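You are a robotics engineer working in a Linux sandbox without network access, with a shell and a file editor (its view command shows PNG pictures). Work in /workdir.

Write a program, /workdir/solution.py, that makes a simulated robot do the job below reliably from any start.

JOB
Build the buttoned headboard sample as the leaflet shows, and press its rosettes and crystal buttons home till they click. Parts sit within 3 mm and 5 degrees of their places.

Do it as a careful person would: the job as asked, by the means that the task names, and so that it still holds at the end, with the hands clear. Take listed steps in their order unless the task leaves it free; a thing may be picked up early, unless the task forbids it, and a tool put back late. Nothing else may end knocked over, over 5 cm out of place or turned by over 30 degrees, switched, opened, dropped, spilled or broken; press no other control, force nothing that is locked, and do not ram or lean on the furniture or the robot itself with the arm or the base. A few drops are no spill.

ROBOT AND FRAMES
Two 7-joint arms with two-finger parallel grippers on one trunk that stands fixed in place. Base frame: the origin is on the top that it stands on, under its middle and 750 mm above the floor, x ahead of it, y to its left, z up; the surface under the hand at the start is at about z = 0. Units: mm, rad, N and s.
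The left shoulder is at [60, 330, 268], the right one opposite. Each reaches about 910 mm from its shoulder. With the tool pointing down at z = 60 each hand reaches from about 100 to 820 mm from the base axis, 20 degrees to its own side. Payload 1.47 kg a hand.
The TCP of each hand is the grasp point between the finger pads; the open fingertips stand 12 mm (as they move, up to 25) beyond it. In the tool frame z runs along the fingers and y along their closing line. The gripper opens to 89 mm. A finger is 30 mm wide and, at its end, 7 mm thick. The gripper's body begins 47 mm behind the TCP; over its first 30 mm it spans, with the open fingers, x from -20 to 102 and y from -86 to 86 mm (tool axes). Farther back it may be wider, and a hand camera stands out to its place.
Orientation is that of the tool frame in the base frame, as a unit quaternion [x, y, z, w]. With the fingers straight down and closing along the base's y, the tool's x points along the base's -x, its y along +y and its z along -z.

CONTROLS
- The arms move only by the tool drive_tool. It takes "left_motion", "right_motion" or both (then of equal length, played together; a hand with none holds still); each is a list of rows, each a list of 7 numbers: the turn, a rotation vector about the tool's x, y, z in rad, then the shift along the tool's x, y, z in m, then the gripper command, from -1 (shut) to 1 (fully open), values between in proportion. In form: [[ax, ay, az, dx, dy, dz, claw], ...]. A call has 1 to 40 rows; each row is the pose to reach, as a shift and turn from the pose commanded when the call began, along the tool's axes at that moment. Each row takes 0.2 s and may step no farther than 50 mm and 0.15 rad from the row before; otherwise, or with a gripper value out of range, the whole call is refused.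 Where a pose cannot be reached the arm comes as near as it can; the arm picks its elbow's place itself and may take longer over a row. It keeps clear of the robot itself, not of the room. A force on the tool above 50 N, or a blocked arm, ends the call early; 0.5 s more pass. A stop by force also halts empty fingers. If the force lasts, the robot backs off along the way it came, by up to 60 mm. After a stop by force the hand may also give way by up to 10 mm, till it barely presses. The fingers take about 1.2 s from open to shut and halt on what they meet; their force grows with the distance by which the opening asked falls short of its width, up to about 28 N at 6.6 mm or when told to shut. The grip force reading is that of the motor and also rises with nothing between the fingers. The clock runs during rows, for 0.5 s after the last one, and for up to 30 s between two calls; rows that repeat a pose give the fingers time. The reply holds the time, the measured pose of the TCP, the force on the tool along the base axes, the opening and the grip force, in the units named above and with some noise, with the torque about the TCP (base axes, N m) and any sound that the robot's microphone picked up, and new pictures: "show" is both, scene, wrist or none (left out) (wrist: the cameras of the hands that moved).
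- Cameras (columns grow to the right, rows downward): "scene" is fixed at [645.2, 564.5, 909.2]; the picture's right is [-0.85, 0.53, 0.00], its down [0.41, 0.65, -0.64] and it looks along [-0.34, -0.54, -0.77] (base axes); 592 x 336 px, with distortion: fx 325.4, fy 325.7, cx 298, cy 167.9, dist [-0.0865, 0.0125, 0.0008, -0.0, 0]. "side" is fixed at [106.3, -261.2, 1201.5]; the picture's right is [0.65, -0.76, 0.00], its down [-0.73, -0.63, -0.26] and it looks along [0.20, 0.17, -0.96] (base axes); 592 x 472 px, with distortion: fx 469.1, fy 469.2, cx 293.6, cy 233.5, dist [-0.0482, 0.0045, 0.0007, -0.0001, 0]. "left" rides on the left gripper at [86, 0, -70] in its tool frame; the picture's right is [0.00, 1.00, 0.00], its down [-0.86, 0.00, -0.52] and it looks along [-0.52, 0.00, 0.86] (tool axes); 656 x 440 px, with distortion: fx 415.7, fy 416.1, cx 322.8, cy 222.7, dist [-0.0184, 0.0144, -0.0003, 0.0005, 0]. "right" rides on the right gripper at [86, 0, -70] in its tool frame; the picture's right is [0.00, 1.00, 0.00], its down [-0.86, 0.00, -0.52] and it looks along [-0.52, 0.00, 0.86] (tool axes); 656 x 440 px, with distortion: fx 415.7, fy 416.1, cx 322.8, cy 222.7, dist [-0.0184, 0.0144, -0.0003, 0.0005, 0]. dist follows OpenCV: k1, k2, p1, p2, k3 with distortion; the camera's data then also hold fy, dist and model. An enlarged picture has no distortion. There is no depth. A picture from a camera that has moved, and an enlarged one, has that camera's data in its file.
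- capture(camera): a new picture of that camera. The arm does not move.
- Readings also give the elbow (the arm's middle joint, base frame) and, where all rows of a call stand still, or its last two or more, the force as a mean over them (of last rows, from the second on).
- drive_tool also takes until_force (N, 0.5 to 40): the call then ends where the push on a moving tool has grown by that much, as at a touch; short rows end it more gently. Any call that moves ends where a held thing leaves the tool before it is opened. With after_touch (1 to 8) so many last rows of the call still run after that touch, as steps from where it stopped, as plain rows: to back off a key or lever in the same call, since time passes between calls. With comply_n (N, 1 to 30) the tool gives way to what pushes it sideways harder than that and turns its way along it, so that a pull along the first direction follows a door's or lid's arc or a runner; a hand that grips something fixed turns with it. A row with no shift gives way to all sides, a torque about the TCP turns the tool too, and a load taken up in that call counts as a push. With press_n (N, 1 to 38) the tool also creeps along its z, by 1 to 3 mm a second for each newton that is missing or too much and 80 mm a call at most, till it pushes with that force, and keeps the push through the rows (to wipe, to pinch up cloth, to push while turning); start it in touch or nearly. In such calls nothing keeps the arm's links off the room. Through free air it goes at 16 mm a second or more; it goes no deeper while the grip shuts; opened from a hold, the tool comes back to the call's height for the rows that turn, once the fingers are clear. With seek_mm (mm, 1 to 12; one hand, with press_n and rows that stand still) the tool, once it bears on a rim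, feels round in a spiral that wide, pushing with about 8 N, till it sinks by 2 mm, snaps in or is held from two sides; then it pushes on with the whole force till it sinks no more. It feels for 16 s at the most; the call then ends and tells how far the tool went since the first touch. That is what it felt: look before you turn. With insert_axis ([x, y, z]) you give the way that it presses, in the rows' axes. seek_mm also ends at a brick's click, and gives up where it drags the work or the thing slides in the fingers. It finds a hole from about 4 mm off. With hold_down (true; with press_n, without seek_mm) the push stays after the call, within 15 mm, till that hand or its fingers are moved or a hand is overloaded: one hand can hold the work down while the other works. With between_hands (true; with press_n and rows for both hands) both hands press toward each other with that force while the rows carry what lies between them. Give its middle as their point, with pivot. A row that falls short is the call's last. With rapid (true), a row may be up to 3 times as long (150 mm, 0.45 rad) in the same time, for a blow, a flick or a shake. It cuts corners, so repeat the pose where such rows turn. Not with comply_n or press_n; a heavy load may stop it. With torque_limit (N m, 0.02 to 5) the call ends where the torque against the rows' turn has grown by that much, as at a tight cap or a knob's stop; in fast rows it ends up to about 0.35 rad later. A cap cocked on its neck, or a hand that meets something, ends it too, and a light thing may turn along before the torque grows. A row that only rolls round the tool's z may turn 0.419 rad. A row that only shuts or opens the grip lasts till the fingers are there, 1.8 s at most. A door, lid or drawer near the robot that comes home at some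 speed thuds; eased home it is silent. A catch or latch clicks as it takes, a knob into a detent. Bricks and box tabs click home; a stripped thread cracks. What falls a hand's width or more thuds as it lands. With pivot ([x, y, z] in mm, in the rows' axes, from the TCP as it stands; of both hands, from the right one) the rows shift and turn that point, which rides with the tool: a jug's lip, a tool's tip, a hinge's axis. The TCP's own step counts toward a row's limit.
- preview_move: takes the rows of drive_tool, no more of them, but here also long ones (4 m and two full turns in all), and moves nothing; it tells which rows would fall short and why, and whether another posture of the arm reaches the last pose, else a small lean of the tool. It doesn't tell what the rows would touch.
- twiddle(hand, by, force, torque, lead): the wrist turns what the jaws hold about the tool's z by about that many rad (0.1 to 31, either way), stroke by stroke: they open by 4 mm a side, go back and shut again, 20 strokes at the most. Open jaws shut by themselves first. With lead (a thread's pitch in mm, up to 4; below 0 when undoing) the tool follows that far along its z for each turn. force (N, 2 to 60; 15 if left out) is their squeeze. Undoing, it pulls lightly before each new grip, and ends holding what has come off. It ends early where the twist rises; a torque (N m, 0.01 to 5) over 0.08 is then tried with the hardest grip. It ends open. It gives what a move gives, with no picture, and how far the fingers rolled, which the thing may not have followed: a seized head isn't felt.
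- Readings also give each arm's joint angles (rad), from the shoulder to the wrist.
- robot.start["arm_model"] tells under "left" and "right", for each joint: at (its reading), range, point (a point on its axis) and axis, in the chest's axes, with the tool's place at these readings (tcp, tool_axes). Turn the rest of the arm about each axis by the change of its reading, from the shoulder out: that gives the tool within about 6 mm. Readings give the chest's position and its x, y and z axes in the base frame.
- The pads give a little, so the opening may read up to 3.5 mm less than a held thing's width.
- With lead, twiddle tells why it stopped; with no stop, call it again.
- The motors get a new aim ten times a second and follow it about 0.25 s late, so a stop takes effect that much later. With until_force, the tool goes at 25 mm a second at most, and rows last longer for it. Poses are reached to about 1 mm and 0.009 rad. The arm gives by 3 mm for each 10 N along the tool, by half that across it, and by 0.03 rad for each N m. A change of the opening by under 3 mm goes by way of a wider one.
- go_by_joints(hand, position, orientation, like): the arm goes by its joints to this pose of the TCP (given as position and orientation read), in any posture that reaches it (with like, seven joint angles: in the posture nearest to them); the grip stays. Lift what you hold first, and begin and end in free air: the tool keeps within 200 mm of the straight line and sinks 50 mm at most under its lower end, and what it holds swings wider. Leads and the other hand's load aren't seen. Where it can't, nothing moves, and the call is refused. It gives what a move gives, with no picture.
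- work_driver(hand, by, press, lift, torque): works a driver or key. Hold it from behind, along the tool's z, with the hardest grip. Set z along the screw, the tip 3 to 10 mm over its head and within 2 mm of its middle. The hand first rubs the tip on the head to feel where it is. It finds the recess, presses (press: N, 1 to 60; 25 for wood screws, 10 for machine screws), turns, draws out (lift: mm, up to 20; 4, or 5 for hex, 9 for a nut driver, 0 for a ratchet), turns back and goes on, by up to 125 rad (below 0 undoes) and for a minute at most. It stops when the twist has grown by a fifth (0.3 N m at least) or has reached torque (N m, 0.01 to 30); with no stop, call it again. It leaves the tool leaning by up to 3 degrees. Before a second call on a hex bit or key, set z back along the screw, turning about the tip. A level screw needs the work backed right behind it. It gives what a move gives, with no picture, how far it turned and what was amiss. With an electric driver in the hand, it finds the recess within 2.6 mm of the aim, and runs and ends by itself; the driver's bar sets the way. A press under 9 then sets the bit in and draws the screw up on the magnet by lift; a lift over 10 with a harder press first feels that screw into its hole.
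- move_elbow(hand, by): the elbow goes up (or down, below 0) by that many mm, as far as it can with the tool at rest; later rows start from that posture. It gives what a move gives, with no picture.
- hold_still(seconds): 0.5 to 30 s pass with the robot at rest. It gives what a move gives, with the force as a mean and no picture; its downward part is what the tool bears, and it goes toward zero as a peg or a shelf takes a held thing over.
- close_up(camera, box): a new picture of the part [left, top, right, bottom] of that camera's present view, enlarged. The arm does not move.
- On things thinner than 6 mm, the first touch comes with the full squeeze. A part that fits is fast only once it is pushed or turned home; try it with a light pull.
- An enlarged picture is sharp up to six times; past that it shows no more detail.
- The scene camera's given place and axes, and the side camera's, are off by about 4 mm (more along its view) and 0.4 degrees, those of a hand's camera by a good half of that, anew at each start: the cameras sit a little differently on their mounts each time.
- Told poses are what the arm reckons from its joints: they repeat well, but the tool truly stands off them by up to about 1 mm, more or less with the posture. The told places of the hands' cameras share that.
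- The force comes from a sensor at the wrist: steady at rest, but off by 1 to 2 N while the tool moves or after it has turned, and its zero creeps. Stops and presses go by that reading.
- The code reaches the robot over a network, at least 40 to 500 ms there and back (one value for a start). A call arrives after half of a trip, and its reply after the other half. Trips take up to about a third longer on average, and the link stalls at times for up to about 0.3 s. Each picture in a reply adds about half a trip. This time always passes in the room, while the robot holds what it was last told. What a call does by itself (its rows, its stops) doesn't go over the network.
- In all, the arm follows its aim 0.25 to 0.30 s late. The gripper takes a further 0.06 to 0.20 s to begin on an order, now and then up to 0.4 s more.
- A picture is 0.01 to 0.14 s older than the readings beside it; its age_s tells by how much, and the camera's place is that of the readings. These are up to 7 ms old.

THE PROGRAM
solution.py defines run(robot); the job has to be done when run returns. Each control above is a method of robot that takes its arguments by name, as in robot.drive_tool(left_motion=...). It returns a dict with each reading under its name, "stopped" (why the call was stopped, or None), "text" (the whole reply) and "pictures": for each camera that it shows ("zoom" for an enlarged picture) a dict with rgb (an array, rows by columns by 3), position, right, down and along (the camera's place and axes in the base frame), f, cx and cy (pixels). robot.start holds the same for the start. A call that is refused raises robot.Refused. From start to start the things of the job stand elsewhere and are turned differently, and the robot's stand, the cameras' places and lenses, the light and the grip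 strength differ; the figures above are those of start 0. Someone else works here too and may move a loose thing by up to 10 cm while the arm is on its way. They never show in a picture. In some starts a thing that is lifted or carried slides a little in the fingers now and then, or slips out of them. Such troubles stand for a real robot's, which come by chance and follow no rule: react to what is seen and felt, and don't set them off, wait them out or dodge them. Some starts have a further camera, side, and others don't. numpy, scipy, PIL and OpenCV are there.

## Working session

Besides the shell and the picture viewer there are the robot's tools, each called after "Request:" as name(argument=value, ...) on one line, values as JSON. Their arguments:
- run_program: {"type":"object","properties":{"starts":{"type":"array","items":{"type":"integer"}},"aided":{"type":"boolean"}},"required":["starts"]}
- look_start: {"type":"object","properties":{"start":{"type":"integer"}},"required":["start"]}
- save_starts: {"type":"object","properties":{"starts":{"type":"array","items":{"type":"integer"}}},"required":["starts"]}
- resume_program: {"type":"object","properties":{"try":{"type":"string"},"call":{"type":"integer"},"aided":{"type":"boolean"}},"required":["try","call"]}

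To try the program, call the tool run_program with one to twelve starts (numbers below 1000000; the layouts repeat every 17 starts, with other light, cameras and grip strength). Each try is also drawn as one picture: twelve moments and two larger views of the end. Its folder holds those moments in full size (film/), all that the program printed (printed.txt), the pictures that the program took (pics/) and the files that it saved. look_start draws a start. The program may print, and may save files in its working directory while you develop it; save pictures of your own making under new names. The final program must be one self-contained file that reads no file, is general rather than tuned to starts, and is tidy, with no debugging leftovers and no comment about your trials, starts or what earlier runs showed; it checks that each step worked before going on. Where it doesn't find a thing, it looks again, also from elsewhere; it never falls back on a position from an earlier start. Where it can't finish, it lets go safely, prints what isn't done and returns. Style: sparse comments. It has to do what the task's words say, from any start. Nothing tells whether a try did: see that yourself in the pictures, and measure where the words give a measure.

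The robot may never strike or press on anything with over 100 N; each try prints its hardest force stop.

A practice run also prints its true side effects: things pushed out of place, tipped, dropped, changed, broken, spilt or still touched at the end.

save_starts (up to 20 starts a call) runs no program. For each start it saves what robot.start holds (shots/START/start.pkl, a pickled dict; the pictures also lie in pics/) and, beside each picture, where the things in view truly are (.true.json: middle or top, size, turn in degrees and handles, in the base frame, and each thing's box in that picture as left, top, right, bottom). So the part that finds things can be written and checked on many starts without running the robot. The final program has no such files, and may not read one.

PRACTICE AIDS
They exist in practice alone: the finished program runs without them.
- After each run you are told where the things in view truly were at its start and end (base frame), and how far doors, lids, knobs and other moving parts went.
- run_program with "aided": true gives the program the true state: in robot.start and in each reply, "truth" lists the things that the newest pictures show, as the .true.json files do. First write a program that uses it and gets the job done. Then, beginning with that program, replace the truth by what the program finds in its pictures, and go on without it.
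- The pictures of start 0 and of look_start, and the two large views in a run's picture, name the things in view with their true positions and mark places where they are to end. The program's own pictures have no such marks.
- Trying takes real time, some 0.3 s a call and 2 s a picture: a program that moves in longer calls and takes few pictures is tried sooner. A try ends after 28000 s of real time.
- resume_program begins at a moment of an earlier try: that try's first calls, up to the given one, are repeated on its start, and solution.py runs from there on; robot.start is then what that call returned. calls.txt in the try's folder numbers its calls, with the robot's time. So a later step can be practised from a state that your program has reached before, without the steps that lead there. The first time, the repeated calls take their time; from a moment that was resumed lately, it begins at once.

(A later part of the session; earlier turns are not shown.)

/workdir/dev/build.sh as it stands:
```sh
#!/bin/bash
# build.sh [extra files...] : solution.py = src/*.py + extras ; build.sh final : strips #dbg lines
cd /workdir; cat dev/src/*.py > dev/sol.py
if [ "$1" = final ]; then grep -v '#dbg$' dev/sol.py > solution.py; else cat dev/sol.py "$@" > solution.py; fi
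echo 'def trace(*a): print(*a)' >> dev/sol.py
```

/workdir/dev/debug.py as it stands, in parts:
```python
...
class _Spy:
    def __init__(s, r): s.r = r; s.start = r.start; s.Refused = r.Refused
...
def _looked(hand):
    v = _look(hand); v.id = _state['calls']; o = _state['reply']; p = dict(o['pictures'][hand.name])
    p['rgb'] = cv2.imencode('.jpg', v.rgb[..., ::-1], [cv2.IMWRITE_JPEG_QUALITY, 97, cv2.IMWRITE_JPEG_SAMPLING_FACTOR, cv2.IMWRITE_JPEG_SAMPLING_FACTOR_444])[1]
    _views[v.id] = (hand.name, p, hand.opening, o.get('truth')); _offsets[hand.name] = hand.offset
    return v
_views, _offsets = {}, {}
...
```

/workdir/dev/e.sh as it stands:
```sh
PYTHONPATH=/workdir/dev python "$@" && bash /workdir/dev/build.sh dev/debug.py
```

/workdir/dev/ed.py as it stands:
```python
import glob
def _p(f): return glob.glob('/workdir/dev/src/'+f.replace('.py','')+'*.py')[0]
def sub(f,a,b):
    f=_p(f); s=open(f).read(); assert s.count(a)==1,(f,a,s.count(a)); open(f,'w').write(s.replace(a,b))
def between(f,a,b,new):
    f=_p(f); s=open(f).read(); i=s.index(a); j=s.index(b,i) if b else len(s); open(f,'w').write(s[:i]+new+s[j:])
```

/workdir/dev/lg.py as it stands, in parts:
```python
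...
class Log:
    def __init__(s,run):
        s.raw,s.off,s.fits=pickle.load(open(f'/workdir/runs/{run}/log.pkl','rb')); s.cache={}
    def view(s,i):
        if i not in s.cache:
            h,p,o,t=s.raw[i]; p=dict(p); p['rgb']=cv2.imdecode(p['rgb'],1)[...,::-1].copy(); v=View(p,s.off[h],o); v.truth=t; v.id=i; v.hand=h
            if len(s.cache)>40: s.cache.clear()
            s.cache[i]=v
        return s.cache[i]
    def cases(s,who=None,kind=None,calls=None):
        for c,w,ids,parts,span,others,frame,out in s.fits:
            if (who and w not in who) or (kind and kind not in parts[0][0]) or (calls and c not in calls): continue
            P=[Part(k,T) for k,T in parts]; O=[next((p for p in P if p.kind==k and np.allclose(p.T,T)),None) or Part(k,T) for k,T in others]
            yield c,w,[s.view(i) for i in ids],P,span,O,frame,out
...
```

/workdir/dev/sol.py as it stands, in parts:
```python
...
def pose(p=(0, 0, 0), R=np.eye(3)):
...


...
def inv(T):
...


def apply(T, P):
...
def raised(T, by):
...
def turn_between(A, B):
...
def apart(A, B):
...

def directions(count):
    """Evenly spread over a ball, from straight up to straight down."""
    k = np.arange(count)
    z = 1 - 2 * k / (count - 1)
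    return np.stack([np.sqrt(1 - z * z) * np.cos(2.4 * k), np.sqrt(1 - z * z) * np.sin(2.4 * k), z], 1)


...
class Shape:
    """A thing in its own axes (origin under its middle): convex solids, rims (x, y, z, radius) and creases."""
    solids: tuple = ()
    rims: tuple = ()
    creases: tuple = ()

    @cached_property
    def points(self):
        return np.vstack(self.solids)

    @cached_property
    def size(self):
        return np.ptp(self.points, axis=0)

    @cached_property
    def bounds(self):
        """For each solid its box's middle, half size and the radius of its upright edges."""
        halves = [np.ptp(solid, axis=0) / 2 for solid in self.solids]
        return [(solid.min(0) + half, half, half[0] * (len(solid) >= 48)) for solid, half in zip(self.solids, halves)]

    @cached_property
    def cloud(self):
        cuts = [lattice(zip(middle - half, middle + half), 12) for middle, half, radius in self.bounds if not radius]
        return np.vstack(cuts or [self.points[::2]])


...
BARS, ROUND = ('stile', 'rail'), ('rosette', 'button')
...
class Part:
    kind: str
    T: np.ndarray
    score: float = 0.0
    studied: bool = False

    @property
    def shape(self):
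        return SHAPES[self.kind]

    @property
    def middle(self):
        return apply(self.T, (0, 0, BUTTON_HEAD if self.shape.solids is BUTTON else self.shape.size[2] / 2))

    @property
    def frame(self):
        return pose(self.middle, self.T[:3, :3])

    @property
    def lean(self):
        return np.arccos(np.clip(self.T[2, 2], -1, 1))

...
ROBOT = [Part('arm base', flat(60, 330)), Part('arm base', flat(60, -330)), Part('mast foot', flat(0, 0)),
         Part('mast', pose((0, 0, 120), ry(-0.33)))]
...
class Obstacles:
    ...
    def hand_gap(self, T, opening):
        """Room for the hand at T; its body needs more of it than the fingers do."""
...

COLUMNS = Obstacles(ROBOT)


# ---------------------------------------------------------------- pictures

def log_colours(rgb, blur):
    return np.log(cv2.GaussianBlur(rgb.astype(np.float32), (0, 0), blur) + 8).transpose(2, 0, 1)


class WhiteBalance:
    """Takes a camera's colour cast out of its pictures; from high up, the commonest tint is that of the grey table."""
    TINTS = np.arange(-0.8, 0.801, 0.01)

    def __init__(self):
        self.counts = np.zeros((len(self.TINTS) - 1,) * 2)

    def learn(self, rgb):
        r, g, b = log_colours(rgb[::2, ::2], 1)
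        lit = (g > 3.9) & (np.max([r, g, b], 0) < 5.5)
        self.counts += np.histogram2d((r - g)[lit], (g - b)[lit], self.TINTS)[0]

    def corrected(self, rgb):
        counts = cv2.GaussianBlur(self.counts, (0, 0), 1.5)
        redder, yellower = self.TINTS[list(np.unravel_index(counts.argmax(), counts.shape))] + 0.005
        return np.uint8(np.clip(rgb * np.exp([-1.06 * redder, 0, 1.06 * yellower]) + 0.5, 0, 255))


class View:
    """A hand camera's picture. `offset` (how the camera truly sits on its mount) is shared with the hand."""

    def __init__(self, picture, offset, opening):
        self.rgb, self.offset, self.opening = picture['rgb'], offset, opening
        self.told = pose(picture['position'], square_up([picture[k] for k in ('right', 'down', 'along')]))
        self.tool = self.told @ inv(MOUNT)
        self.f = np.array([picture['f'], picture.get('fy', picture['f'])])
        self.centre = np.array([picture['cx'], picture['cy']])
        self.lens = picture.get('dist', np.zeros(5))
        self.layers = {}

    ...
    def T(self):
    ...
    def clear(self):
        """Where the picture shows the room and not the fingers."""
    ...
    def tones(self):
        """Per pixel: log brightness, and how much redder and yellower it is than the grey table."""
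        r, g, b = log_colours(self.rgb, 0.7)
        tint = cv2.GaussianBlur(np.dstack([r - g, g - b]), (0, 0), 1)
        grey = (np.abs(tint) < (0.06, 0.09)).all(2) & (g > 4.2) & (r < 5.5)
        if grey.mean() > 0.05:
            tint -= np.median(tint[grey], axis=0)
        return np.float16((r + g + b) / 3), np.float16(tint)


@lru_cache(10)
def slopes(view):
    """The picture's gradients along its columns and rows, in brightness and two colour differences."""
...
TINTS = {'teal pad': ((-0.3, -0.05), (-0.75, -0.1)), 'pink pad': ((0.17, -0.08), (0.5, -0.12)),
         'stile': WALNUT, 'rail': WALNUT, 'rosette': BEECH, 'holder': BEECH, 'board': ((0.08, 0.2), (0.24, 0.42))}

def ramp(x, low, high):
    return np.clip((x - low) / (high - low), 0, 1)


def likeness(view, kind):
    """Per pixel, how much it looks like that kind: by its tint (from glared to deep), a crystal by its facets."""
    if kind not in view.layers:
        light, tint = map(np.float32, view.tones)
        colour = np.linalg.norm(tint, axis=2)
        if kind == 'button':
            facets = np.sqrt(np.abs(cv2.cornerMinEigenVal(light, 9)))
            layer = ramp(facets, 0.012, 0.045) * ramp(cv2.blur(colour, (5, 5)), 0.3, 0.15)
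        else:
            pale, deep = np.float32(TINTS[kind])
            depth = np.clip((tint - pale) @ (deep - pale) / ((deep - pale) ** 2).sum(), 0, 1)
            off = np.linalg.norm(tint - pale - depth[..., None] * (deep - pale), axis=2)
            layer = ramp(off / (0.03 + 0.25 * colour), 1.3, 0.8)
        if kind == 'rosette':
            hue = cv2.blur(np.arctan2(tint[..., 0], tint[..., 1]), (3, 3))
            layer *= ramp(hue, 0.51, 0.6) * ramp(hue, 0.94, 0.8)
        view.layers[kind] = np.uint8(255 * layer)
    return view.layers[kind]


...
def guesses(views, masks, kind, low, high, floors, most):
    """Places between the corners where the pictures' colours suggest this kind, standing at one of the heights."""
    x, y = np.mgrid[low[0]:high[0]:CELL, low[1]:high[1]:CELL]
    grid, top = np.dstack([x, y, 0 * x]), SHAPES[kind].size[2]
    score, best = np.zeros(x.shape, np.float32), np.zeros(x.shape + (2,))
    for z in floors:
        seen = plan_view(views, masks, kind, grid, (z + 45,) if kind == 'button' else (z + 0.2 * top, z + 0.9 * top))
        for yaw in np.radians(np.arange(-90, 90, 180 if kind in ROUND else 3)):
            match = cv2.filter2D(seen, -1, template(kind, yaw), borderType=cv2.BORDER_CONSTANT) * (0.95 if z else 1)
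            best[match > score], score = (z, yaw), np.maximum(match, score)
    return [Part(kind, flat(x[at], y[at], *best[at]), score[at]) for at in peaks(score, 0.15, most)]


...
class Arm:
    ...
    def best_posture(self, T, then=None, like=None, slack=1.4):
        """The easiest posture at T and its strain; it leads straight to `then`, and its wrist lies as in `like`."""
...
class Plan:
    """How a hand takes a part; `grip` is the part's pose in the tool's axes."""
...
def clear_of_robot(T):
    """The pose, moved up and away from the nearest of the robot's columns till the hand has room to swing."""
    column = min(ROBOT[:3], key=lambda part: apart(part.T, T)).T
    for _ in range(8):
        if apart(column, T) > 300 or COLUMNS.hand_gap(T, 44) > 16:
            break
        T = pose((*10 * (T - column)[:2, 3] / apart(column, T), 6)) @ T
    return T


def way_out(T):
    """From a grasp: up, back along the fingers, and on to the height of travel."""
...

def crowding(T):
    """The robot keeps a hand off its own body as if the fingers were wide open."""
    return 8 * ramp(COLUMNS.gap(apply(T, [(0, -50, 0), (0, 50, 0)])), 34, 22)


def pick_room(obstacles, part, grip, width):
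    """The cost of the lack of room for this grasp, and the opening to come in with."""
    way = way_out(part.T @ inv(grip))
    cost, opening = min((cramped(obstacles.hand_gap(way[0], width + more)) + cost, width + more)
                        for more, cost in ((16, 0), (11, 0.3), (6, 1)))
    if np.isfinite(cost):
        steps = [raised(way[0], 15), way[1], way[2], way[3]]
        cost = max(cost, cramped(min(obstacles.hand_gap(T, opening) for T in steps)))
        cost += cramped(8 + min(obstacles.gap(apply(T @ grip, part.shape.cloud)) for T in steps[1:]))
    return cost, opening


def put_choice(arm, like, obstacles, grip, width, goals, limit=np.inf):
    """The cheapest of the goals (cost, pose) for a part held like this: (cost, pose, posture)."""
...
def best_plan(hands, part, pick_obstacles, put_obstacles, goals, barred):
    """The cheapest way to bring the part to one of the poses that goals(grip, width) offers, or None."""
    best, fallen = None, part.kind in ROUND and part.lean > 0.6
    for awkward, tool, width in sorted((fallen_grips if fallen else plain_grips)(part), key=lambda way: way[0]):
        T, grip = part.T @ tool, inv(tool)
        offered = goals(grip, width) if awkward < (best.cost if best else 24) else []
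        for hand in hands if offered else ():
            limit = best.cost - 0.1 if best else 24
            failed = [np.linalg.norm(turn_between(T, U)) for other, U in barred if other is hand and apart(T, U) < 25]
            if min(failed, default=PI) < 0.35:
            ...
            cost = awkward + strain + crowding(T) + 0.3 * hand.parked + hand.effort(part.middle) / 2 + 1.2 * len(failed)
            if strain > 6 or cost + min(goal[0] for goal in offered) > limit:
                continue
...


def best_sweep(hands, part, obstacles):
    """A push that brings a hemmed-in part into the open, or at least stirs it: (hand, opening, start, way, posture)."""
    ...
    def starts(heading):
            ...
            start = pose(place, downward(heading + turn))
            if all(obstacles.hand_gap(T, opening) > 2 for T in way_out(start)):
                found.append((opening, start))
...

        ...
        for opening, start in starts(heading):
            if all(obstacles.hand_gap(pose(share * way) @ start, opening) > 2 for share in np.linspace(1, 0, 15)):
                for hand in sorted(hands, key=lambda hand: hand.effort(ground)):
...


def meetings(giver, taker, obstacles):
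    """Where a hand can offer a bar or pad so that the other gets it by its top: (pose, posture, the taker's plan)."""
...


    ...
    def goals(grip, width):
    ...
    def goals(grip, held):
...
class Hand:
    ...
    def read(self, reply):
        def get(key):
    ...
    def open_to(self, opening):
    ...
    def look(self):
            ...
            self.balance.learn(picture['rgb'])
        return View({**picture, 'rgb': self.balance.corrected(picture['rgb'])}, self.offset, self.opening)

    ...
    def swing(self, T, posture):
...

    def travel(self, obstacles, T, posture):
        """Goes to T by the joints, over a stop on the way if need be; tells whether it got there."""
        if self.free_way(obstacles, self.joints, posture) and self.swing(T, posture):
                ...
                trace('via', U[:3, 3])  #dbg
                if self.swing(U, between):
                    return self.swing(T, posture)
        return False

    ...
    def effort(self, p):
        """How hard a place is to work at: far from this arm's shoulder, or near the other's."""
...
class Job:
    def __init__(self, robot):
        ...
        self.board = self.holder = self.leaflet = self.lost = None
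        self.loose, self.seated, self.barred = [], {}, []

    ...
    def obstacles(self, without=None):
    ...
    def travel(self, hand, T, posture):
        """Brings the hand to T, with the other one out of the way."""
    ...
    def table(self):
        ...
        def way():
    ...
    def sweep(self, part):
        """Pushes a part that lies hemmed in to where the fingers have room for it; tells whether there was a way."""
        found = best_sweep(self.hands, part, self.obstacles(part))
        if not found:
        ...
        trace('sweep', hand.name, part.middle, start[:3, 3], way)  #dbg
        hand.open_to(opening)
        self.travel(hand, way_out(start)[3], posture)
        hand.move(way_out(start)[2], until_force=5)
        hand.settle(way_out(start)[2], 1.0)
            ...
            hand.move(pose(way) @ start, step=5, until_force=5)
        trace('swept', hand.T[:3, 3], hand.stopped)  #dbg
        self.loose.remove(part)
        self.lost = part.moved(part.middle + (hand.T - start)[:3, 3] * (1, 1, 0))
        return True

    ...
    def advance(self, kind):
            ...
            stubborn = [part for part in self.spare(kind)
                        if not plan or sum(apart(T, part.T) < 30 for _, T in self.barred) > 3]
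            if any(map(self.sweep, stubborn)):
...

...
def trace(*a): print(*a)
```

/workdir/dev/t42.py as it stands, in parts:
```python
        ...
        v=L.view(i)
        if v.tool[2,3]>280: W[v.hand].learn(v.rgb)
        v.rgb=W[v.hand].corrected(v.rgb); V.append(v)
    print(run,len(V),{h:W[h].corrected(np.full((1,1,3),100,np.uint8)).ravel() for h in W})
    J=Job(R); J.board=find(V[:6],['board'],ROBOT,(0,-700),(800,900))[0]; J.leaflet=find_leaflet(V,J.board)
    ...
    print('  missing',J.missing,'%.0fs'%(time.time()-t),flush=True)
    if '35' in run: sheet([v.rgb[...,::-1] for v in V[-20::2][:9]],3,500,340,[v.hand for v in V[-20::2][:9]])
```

```bash
cd /workdir/dev; cat > /tmp/e1.py <<'E'
from ed import *
sub('c_','''COLUMNS = Obstacles(ROBOT)
''','''COLUMNS = Obstacles(ROBOT)
# The robot keeps balls round a hand (x, y, z, radius) off upright rods in its body (x, y, foot, top, radius).
BALLS = np.array([(0, 21, 13, 37), (0, -21, 13, 37), (0, 61, -52, 30), (0, -61, -52, 30), (0, 0, -135, 48)])
RODS = np.array([(77, 330, 54, 76, 49), (77, -330, 54, 76, 49), (68, 330, 119, 293, 45), (68, -330, 119, 293, 45),
                 (0, 0, 45, 45, 38)])


def leeway(*poses):
    """How far the hand stays from where the robot would stop it."""
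    x, y, z = np.stack([apply(T, BALLS[:, :3]) for T in poses]).T[..., None]
    away = np.linalg.norm([x - RODS[:, 0], y - RODS[:, 1], z - np.clip(z, RODS[:, 2], RODS[:, 3])], axis=0)
    return (away - BALLS[:, 3, None, None] - RODS[:, 4]).min()
''')
sub('h_','''    for _ in range(8):
        if apart(column, T) > 300 or COLUMNS.hand_gap(T, 44) > 16:''','''    for _ in range(10):
        if apart(column, T) > 300 or leeway(T) > 35 and COLUMNS.hand_gap(T, 44) > 16:''')
between('h_','def crowding(T):','def pick_room','''def crowding(*poses):
    room = leeway(*poses)
    return np.inf if room < -4 else 8 * ramp(room, 8, -2)


def is_barred(barred, hand, T):
    """Whether this hand has failed at about this pose."""
    return any(other is hand and apart(T, U) < 25 and np.linalg.norm(turn_between(T, U)) < 0.3 for other, U in barred)


''')
between('h_','''        offered = goals(grip, width) if awkward <''','''            if strain > 6 or cost +''','''        way = way_out(T) if awkward < (best.cost if best else 24) else None
        awkward += crowding(*way[:3]) if way else np.inf
        offered = goals(grip, width) if awkward < (best.cost if best else 24) else []
        for hand in (hand for hand in hands if offered and not is_barred(barred, hand, T)):
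            limit = best.cost - 0.1 if best else 24
            failures = sum(other is hand and apart(T, U) < 25 for other, U in barred)
            posture, strain = hand.arm.best_posture(way[3], T)
            cost = awkward + strain + 0.3 * hand.parked + hand.effort(part.middle) / 2 + 1.2 * failures
''')
sub('h_','def best_sweep(hands, part, obstacles):','def best_sweep(hands, part, obstacles, barred):')
sub('h_','''            if all(obstacles.hand_gap(T, opening) > 2 for T in way_out(start)):''','''            if leeway(start, raised(start, 30)) > 2 and all(obstacles.hand_gap(T, opening) > 2 for T in way_out(start)):''')
between('h_','''            if all(obstacles.hand_gap(pose(share * way)''','''def meetings''','''            course = [pose(share * way) @ start for share in np.linspace(1, 0, 15)]
            if leeway(*course) > 2 and all(obstacles.hand_gap(T, opening) > 2 for T in course):
                for hand in sorted(hands, key=lambda hand: hand.effort(ground)):
                    posture, strain = hand.arm.best_posture(way_out(start)[3], course[0])
                    if strain < 3 and not is_barred(barred, hand, start):
                        return hand, opening, start, way, posture


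''')
sub('j_','best_sweep(self.hands, part, self.obstacles(part))','best_sweep(self.hands, part, self.obstacles(part), self.barred)')
sub('j_','''        hand.open_to(opening)
        self.travel(hand, way_out(start)[3], posture)
''','''        self.barred.append((hand, start))
        hand.open_to(opening)
        self.travel(hand, way_out(start)[3], posture)
''')
sub('j_','''        trace('swept', hand.T[:3, 3], hand.stopped)  #dbg
''','''        trace('swept', hand.T[:3, 3], hand.stopped)  #dbg
        self.barred.clear()
''')
sub('j_','''                        if not plan or sum(apart(T, part.T) < 30 for _, T in self.barred) > 3]''','''                        if not plan or sum(apart(T, part.T) < 75 for _, T in self.barred) % 6 == 5]''')
sub('i_','''                if self.swing(U, between):
                    return self.swing(T, posture)
        return False''','''                if self.swing(U, between):
                    return self.swing(T, posture) or stopovers > 1 and self.travel(obstacles, T, posture, stopovers - 1)
        return False''')
sub('i_','def travel(self, obstacles, T, posture):','def travel(self, obstacles, T, posture, stopovers=2):')
sub('i_','over a stop on the way if need be','over stops on the way if need be')
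E
bash e.sh /tmp/e1.py; cat t38.py; sed -n '/^def best_plan/,/^def best_sweep/p' sol.py
```

```text
"""plan for a logged study: RUN call"""
from lg import *
import re,time
np.set_printoptions(precision=1,suppress=True)
st=pickle.load(open('/workdir/shots/0/start.pkl','rb'))
class R: start=st
src=open('t30.py').read(); exec(src[src.index('def job_of'):src.index("if __name__")])
for a in sys.argv[1:]:
    run,call=a.split(':'); call=int(call); L=Log(run); txt=open(f'/workdir/runs/{run}/trace.txt').read()
    c,w,V,P,span,O,frame,out=next(L.cases(who=['any_round_pose'],calls=[call]))
    m=re.search(r'\[%d\] study \D+\[([^\]]*)\] (.*)'%c,txt); mid=np.array(m.group(1).split(),float); k='button' if P[0].kind=='crystal' else P[0].kind
    p=any_round_pose(V,standing(k,mid,(0,0,1)),O); p.studied=True
    if p.lean<.07: p=p.moved(p.middle,least_turn(p.T[:3,2],(0,0,1)))
    J=job_of(O); J.loose=[q for q in J.loose if q.kind!=k]+[p]; t=time.time()
    plan,seat=J.choose(k); print(a,p.middle,'lean %.2f'%p.lean,'plan',bool(plan),'%.0fs'%(time.time()-t))
    if plan: tell(J,plan,seat); print(plan.grip[:3,3])
    t=time.time(); s=best_sweep(J.hands,p,J.obstacles(p)); print('  sweep',s and (s[0].name,s[1],s[2][:3,3],s[3]),'%.0fs'%(time.time()-t), 'room',J.obstacles(p).gap(apply(raised(p.T,2),p.shape.cloud)))
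def best_plan(hands, part, pick_obstacles, put_obstacles, goals, barred):
    """The cheapest way to bring the part to one of the poses that goals(grip, width) offers, or None."""
    best, fallen = None, part.kind in ROUND and part.lean > 0.6
    for awkward, tool, width in sorted((fallen_grips if fallen else plain_grips)(part), key=lambda way: way[0]):
        T, grip = part.T @ tool, inv(tool)
        way = way_out(T) if awkward < (best.cost if best else 24) else None
        awkward += crowding(*way[:3]) if way else np.inf
        offered = goals(grip, width) if awkward < (best.cost if best else 24) else []
        for hand in (hand for hand in hands if offered and not is_barred(barred, hand, T)):
            limit = best.cost - 0.1 if best else 24
            failures = sum(other is hand and apart(T, U) < 25 for other, U in barred)
            posture, strain = hand.arm.best_posture(way[3], T)
            cost = awkward + strain + 0.3 * hand.parked + hand.effort(part.middle) / 2 + 1.2 * failures
            if strain > 6 or cost + min(goal[0] for goal in offered) > limit:
                continue
            room, opening = pick_room(pick_obstacles, part, grip, width)
            cost += room + put_choice(hand.arm, posture, put_obstacles, grip, width, offered, limit - cost - room)[0]
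            if cost < limit:
                best = Plan(hand, part, grip, width, opening, posture, cost)
    return best


def best_sweep(hands, part, obstacles, barred):
```

```bash
cd /workdir/dev; cat > /tmp/e1.py <<'E'
from ed import *
between('h_','def best_plan(','def best_sweep','''def best_plan(hands, part, pick_obstacles, put_obstacles, goals, barred):
    """The cheapest way to bring the part to one of the poses that goals(grip, width) offers, or None."""
    best, limit, fallen = None, 24, part.kind in ROUND and part.lean > 0.6
    for awkward, tool, width in sorted((fallen_grips if fallen else plain_grips)(part), key=lambda way: way[0]):
        if awkward > limit:
            break
        way, grip = way_out(part.T @ tool), inv(tool)
        awkward += crowding(*way[:3])
        offered = goals(grip, width) if awkward < limit else []
        for hand in (hand for hand in hands if offered and not is_barred(barred, hand, way[0])):
            failures = sum(other is hand and apart(way[0], T) < 25 for other, T in barred)
            posture, strain = hand.arm.best_posture(way[3], way[0])
            cost = awkward + strain + 0.3 * hand.parked + hand.effort(part.middle) / 2 + 1.2 * failures
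            if strain > 6 or cost + min(goal[0] for goal in offered) > limit:
                continue
            room, opening = pick_room(pick_obstacles, part, grip, width)
            cost += room + put_choice(hand.arm, posture, put_obstacles, grip, width, offered, limit - cost - room)[0]
            if cost < limit:
                best, limit = Plan(hand, part, grip, width, opening, posture, cost), cost - 0.1
    return best


''')
sub('h_','''            if leeway(start, raised(start, 30)) > 2 and all(obstacles.hand_gap(T, opening) > 2 for T in way_out(start)):''','''            way = way_out(start)
            if leeway(*way) > 2 and all(obstacles.hand_gap(T, opening) > 2 for T in way):''')
sub('j_','self.obstacles(part), self.barred)\n        if not found','self.obstacles(part), self.pushes)\n        if not found')
sub('j_','        self.barred.append((hand, start))\n','        self.pushes.append((hand, start))\n')
sub('j_','''#dbg
        self.barred.clear()
''','''#dbg
''')
sub('j_','self.loose, self.seated, self.barred = [], {}, []','self.loose, self.seated = [], {}\n        self.barred, self.pushes = [], []')
sub('j_','for _, T in self.barred) % 6 == 5]','for _, T in self.barred + self.pushes) % 6 == 5]')
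# burnt-out highlights
between('d_','    def corrected(self, rgb):','class View','''    @property
    def gains(self):
        counts = cv2.GaussianBlur(self.counts, (0, 0), 1.5)
        redder, yellower = self.TINTS[list(np.unravel_index(counts.argmax(), counts.shape))] + 0.005
        return np.exp([-1.06 * redder, 0, 1.06 * yellower])


''')
sub('d_','"""Takes a camera\'s colour cast out of its pictures; from high up, the commonest tint is that of the grey table."""','"""The gains that undo a camera\'s colour cast; from high up, the commonest tint is that of the grey table."""')
sub('d_','''    def __init__(self, picture, offset, opening):
        self.rgb, self.offset, self.opening = picture['rgb'], offset, opening
''','''    def __init__(self, picture, gains, offset, opening):
        self.rgb = np.uint8(np.clip(picture['rgb'] * gains + 0.5, 0, 255))
        self.white = 255 * np.minimum(gains, 1)
        self.offset, self.opening = offset, opening
''')
sub('d_','''            tint -= np.median(tint[grey], axis=0)
''','''            tint -= np.median(tint[grey], axis=0)
        # Sunlit wood burns out in red, then in green; the blue that it lacks still tells its tint.
        burnt = ramp(cv2.blur(self.rgb, (3, 3)) / self.white, 0.9, 0.98) * ramp(tint[..., 1:], 0.04, 0.1)
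        tint[..., 1] += burnt[..., 1] * np.maximum(0, 0.3 - tint[..., 1])
        tint[..., 0] += burnt[..., 0] * np.maximum(0, 0.7 * tint[..., 1] - tint[..., 0])
''')
sub('f_','''def ramp(x, low, high):
    return np.clip((x - low) / (high - low), 0, 1)


''','')
sub('a_','''def directions(count):''','''def ramp(x, low, high):
    return np.clip((x - low) / (high - low), 0, 1)


def directions(count):''')
sub('i_',"return View({**picture, 'rgb': self.balance.corrected(picture['rgb'])}, self.offset, self.opening)","return View(picture, self.balance.gains, self.offset, self.opening)")
sub('f_','borderType=cv2.BORDER_CONSTANT','borderType=cv2.BORDER_REPLICATE')
E
bash e.sh /tmp/e1.py
python3 - <<'E'
import re
s=open('/workdir/dev/lg.py').read()
s=s.replace("h,p,o,t=s.raw[i]; p=dict(p);","h,p,o,t=s.raw[i]; p=dict(p);").replace("v=View(p,s.off[h],o); v.truth=t;","v=View(p,np.ones(3),s.off[h],o); v.white=p.get('white',s.white(h)); v.truth=t;")
s=s.replace("    def cases(","""    def white(s,h):
        if h not in s.whites:
            W=WhiteBalance(); W.learn(cv2.imread(f'/workdir/runs/{s.run}/pics/000_{h}.png')[...,::-1]); s.whites[h]=255*(np.minimum(W.gains,1) if s.run>='030' else np.ones(3))
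        return s.whites[h]
    def cases(""").replace("s.cache={}\n","s.cache={}; s.whites={}; s.run=run\n",1)
open('/workdir/dev/lg.py','w').write(s)
s=open('/workdir/dev/debug.py').read()
s=s.replace("    _views[v.id] =","    p['white'] = v.white\n    _views[v.id] =")
open('/workdir/dev/debug.py','w').write(s)
s=open('/workdir/dev/t42.py').read()
s=s.replace("""        if v.tool[2,3]>280: W[v.hand].learn(v.rgb)
        v.rgb=W[v.hand].corrected(v.rgb); V.append(v)
""","""        if run<'030':
            if v.tool[2,3]>280: W[v.hand].learn(v.rgb)
            g=W[v.hand].gains; v.rgb=np.uint8(np.clip(v.rgb*g+.5,0,255)); v.white=255*np.minimum(g,1)
        V.append(v)
""").replace("{h:W[h].corrected(np.full((1,1,3),100,np.uint8)).ravel() for h in W}","{h:W[h].gains for h in W}").replace("    if '35' in run: sheet","    if 0: sheet")
open('/workdir/dev/t42.py','w').write(s)
E
python3 t44.py 030_start101 416,516 409,610 > /dev/null; (python3 t42.py 030_start101 030_start135 030_start54 > /tmp/o1 2>&1 & python3 t42.py 030_start109 030_start129 030_start35 > /tmp/o2 2>&1; wait); cat /tmp/o1 /tmp/o2
```

```text
030_start101 47 {'left': array([0.93, 1.  , 1.13]), 'right': array([0.97, 1.  , 1.09])}
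 board 0.39 holder 0.65
   ('pink pad', 'teal pad') [0.8, 0.79, 0.77, 0.75]
   ('stile', 'rail') [0.79, 0.79, 0.78, 0.77]
   ('rosette',) [0.6, 0.59, 0.27, 0.2, 0.19, 0.19, 0.19, 0.17, 0.17, 0.15, 0.13, 0.13, 0.12, 0.1]
   ('button',) [0.58, 0.57, 0.57, 0.56, 0.55, 0.52, 0.52, 0.49, 0.15, 0.1, 0.1]
  missing ['rosette', 'rosette'] 35s
030_start135 38 {'left': array([0.98, 1.  , 1.03]), 'right': array([1.01, 1.  , 1.02])}
 board 0.42 holder 0.61
   ('pink pad', 'teal pad') [0.85, 0.83, 0.82, 0.81]
   ('stile', 'rail') [0.8, 0.75, 0.72, 0.71]
   ('rosette',) [0.69, 0.67, 0.6, 0.55]
   ('button',) [0.63, 0.56, 0.52, 0.51, 0.5, 0.49, 0.48, 0.42, 0.21, 0.18, 0.17, 0.17, 0.17, 0.16, 0.14, 0.12, 0.11, 0.1]
  missing [] 26s
030_start54 30 {'left': array([0.96, 1.  , 1.07]), 'right': array([0.92, 1.  , 1.11])}
 board 0.62 holder 0.58
   ('pink pad', 'teal pad') [0.87, 0.85, 0.83, 0.81]
   ('stile', 'rail') [0.8, 0.79, 0.79, 0.72]
   ('rosette',) [0.73, 0.71, 0.69, 0.68, 0.14, 0.12]
   ('button',) [0.68, 0.58, 0.56, 0.55, 0.54, 0.54, 0.53, 0.52]
  missing [] 27s
030_start109 31 {'left': array([0.97, 1.  , 1.05]), 'right': array([0.95, 1.  , 1.08])}
 board 0.52 holder 0.38
   ('pink pad', 'teal pad') [0.83, 0.83, 0.77, 0.76]
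   ('stile', 'rail') [0.79, 0.76, 0.74, 0.71]
   ('rosette',) [0.63, 0.61, 0.59, 0.57]
   ('button',) [0.63, 0.55, 0.54, 0.52, 0.49, 0.46, 0.45, 0.42]
  missing [] 25s
030_start129 31 {'left': array([0.96, 1.  , 1.08]), 'right': array([0.95, 1.  , 1.09])}
 board 0.74 holder 0.47
   ('pink pad', 'teal pad') [0.87, 0.83, 0.82, 0.79]
   ('stile', 'rail') [0.82, 0.8, 0.79, 0.77]
   ('rosette',) [0.64, 0.63, 0.63, 0.6, 0.11]
   ('button',) [0.68, 0.66, 0.61, 0.59, 0.58, 0.57, 0.55, 0.55, 0.19, 0.15]
  missing [] 22s
030_start35 33 {'left': array([1.03, 1.  , 1.04]), 'right': array([1.4 , 1.  , 0.87])}
 board 0.65 holder 0.59
   ('pink pad', 'teal pad') [0.86, 0.83, 0.83, 0.8]
   ('stile', 'rail') [0.83, 0.8, 0.77, 0.74]
   ('rosette',) [0.69, 0.63, 0.58, 0.48]
   ('button',) [0.62, 0.6, 0.6, 0.56, 0.54, 0.54, 0.5, 0.47]
  missing [] 28s
```

View /workdir/dev/m.png

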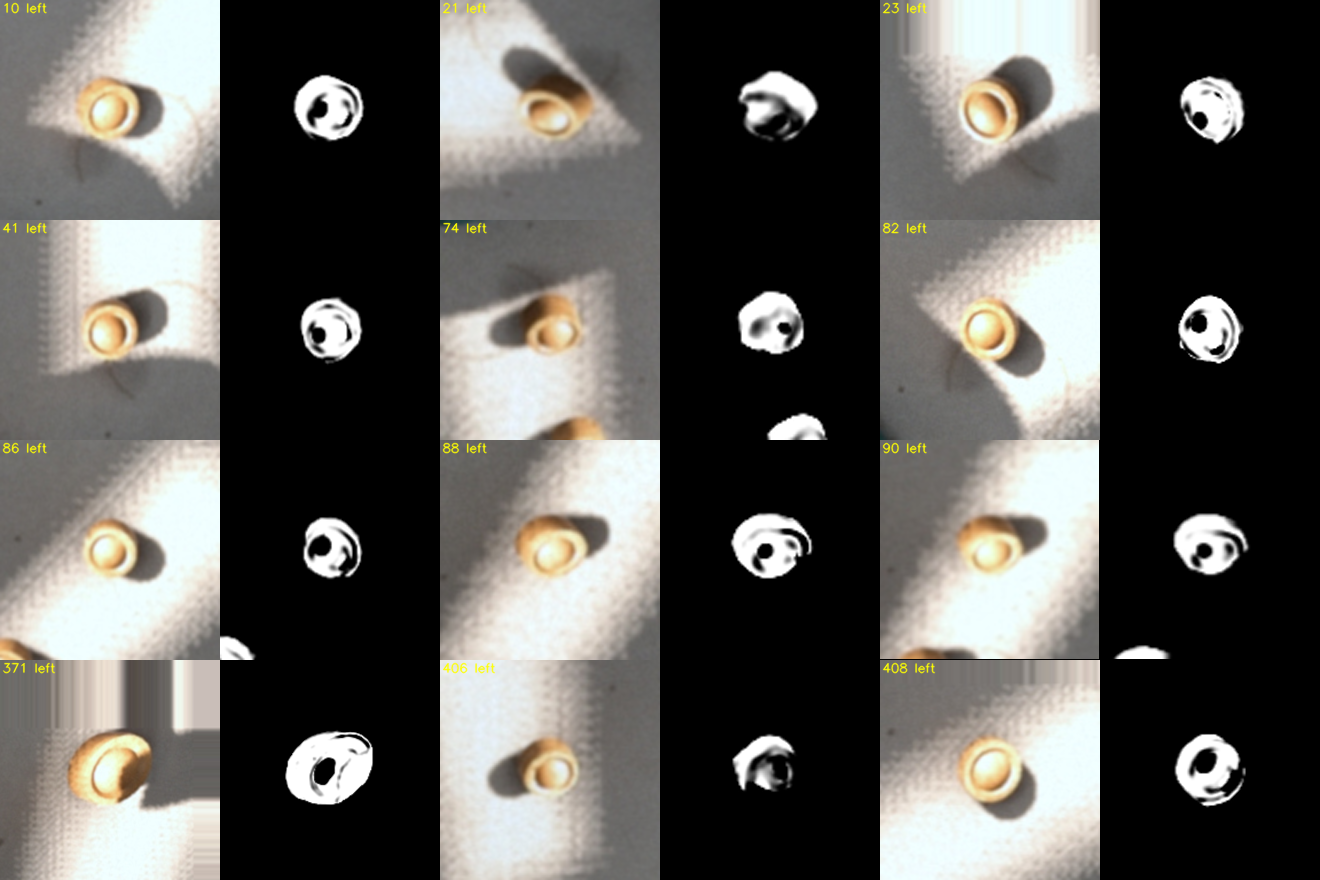

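```bash
cd /workdir/dev; cat > /tmp/e1.py <<'E'
from ed import *
sub('d_','''        self.white = 255 * np.minimum(gains, 1)
''','''        self.white = np.maximum(220 * np.minimum(gains, 1), np.percentile(self.rgb[::4, ::4], 99.7, axis=(0, 1)))
''')
between('d_','''        # Sunlit wood''','''        return np.float16((r + g''','''        # Sunlit wood burns out in red, then in green; the blue that it lacks still tells its tint.
        burnt = self.burnt * ramp(tint[..., 1:], 0.04, 0.1)
        tint[..., 1] += burnt[..., 1] * np.maximum(0, 0.3 - tint[..., 1])
        tint[..., 0] += burnt[..., 0] * np.maximum(0, 0.75 * tint[..., 1] - tint[..., 0])
''')
sub('d_','''    @cached_property
    def tones(self):''','''    @property
    def burnt(self):
        return np.float32(ramp(cv2.blur(self.rgb, (3, 3)) / self.white, (0.82, 0.88, 0.75), (0.93, 0.97, 0.85)))

    @cached_property
    def tones(self):''')
sub('f_','''            layer *= ramp(hue, 0.51, 0.6) * ramp(hue, 0.94, 0.8)
''','''            layer *= ramp(hue, 0.51, 0.6) * ramp(hue, 0.94, 0.8)
            layer = np.maximum(layer, cv2.morphologyEx(layer, cv2.MORPH_CLOSE, np.ones((15, 15))) * view.burnt[..., 2])
''')
E
bash e.sh /tmp/e1.py; python3 - <<'E'
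s=open('/workdir/dev/lg.py').read()
s=s.replace("v.white=p.get('white',s.white(h));","v.white=p.get('white',np.maximum(s.white(h)*220/255,np.percentile(v.rgb[::4, ::4], 99.7, axis=(0, 1))));")
open('/workdir/dev/lg.py','w').write(s)
s=open('/workdir/dev/t42.py').read()
s=s.replace("v.white=255*np.minimum(g,1)","v.white=np.maximum(220*np.minimum(g,1),np.percentile(v.rgb[::4, ::4], 99.7, axis=(0, 1)))")
open('/workdir/dev/t42.py','w').write(s)
E
python3 t44.py 030_start101 416,516 409,610 > /dev/null; (python3 t42.py 030_start101 030_start135 030_start54 > /tmp/o1 2>&1 & python3 t42.py 030_start109 030_start129 030_start35 > /tmp/o2 2>&1; wait); cat /tmp/o1 /tmp/o2 | grep -v -e pad -e button
```

```text
030_start101 47 {'left': array([0.93, 1.  , 1.13]), 'right': array([0.97, 1.  , 1.09])}
Traceback (most recent call last):
  File "/workdir/dev/t42.py", line 19, in <module>
    J=Job(R); J.board=find(V[:6],['board'],ROBOT,(0,-700),(800,900))[0]; J.leaflet=find_leaflet(V,J.board)
                      ~~~~^^^^^^^^^^^^^^^^^^^^^^^^^^^^^^^^^^^^^^^^^^
  File "/workdir/dev/sol.py", line 768, in find
    rough = [guess for kind in set(wanted) for guess in guesses(views, masks, kind, low, high, (0,), most)]
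                                                        ~~~~~~~^^^^^^^^^^^^^^^^^^^^^^^^^^^^^^^^^^^^^^^^^^^
  File "/workdir/dev/sol.py", line 756, in guesses
  File "/workdir/dev/sol.py", line 679, in plan_view
    total += w * np.min([sample(likeness(view, kind), uv) for uv in at], 0)
                                ~~~~~~~~^^^^^^^^^^^^
  File "/workdir/dev/sol.py", line 643, in likeness
    light, tint = map(np.float32, view.tones)
                                  ^^^^^^^^^^
  File "/workdir/dev/sol.py", line 408, in tones
    burnt = self.burnt * ramp(tint[..., 1:], 0.04, 0.1)
            ^^^^^^^^^^
  File "/workdir/dev/sol.py", line 397, in burnt
    return np.float32(ramp(cv2.blur(self.rgb, (3, 3)) / self.white, (0.82, 0.88, 0.75), (0.93, 0.97, 0.85)))
                      ~~~~^^^^^^^^^^^^^^^^^^^^^^^^^^^^^^^^^^^^^^^^^^^^^^^^^^^^^^^^^^^^^^^^^^^^^^^^^^^^^^^^^
  File "/workdir/dev/sol.py", line 115, in ramp
    return np.clip((x - low) / (high - low), 0, 1)
                                ~~~~~^~~~~
TypeError: unsupported operand type(s) for -: 'tuple' and 'tuple'
030_start109 31 {'left': array([0.97, 1.  , 1.05]), 'right': array([0.95, 1.  , 1.08])}
Traceback (most recent call last):
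  File "/workdir/dev/t42.py", line 19, in <module>
    J=Job(R); J.board=find(V[:6],['board'],ROBOT,(0,-700),(800,900))[0]; J.leaflet=find_leaflet(V,J.board)
                      ~~~~^^^^^^^^^^^^^^^^^^^^^^^^^^^^^^^^^^^^^^^^^^
  File "/workdir/dev/sol.py", line 768, in find
    rough = [guess for kind in set(wanted) for guess in guesses(views, masks, kind, low, high, (0,), most)]
                                                        ~~~~~~~^^^^^^^^^^^^^^^^^^^^^^^^^^^^^^^^^^^^^^^^^^^
  File "/workdir/dev/sol.py", line 756, in guesses
  File "/workdir/dev/sol.py", line 679, in plan_view
    total += w * np.min([sample(likeness(view, kind), uv) for uv in at], 0)
                                ~~~~~~~~^^^^^^^^^^^^
  File "/workdir/dev/sol.py", line 643, in likeness
    light, tint = map(np.float32, view.tones)
                                  ^^^^^^^^^^
  File "/workdir/dev/sol.py", line 408, in tones
    burnt = self.burnt * ramp(tint[..., 1:], 0.04, 0.1)
            ^^^^^^^^^^
  File "/workdir/dev/sol.py", line 397, in burnt
    return np.float32(ramp(cv2.blur(self.rgb, (3, 3)) / self.white, (0.82, 0.88, 0.75), (0.93, 0.97, 0.85)))
                      ~~~~^^^^^^^^^^^^^^^^^^^^^^^^^^^^^^^^^^^^^^^^^^^^^^^^^^^^^^^^^^^^^^^^^^^^^^^^^^^^^^^^^
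  File "/workdir/dev/sol.py", line 115, in ramp
    return np.clip((x - low) / (high - low), 0, 1)
                                ~~~~~^~~~~
TypeError: unsupported operand type(s) for -: 'tuple' and 'tuple'Traceback (most recent call last):
  File "/workdir/dev/t44.py", line 11, in <module>
    ims+= [crop(v.rgb[...,::-1]), cv2.cvtColor(crop(likeness(v,'rosette')),cv2.COLOR_GRAY2BGR)]; lab+=[f'{i} {v.hand}','']
                                                    ~~~~~~~~^^^^^^^^^^^^^
  File "/workdir/dev/sol.py", line 643, in likeness
    light, tint = map(np.float32, view.tones)
                                  ^^^^^^^^^^
    val = self.func(instance)
  File "/workdir/dev/sol.py", line 408, in tones
    burnt = self.burnt * ramp(tint[..., 1:], 0.04, 0.1)
            ^^^^^^^^^^
  File "/workdir/dev/sol.py", line 397, in burnt
    return np.float32(ramp(cv2.blur(self.rgb, (3, 3)) / self.white, (0.82, 0.88, 0.75), (0.93, 0.97, 0.85)))
                      ~~~~^^^^^^^^^^^^^^^^^^^^^^^^^^^^^^^^^^^^^^^^^^^^^^^^^^^^^^^^^^^^^^^^^^^^^^^^^^^^^^^^^
  File "/workdir/dev/sol.py", line 115, in ramp
    return np.clip((x - low) / (high - low), 0, 1)
                                ~~~~~^~~~~
TypeError: unsupported operand type(s) for -: 'tuple' and 'tuple'
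```

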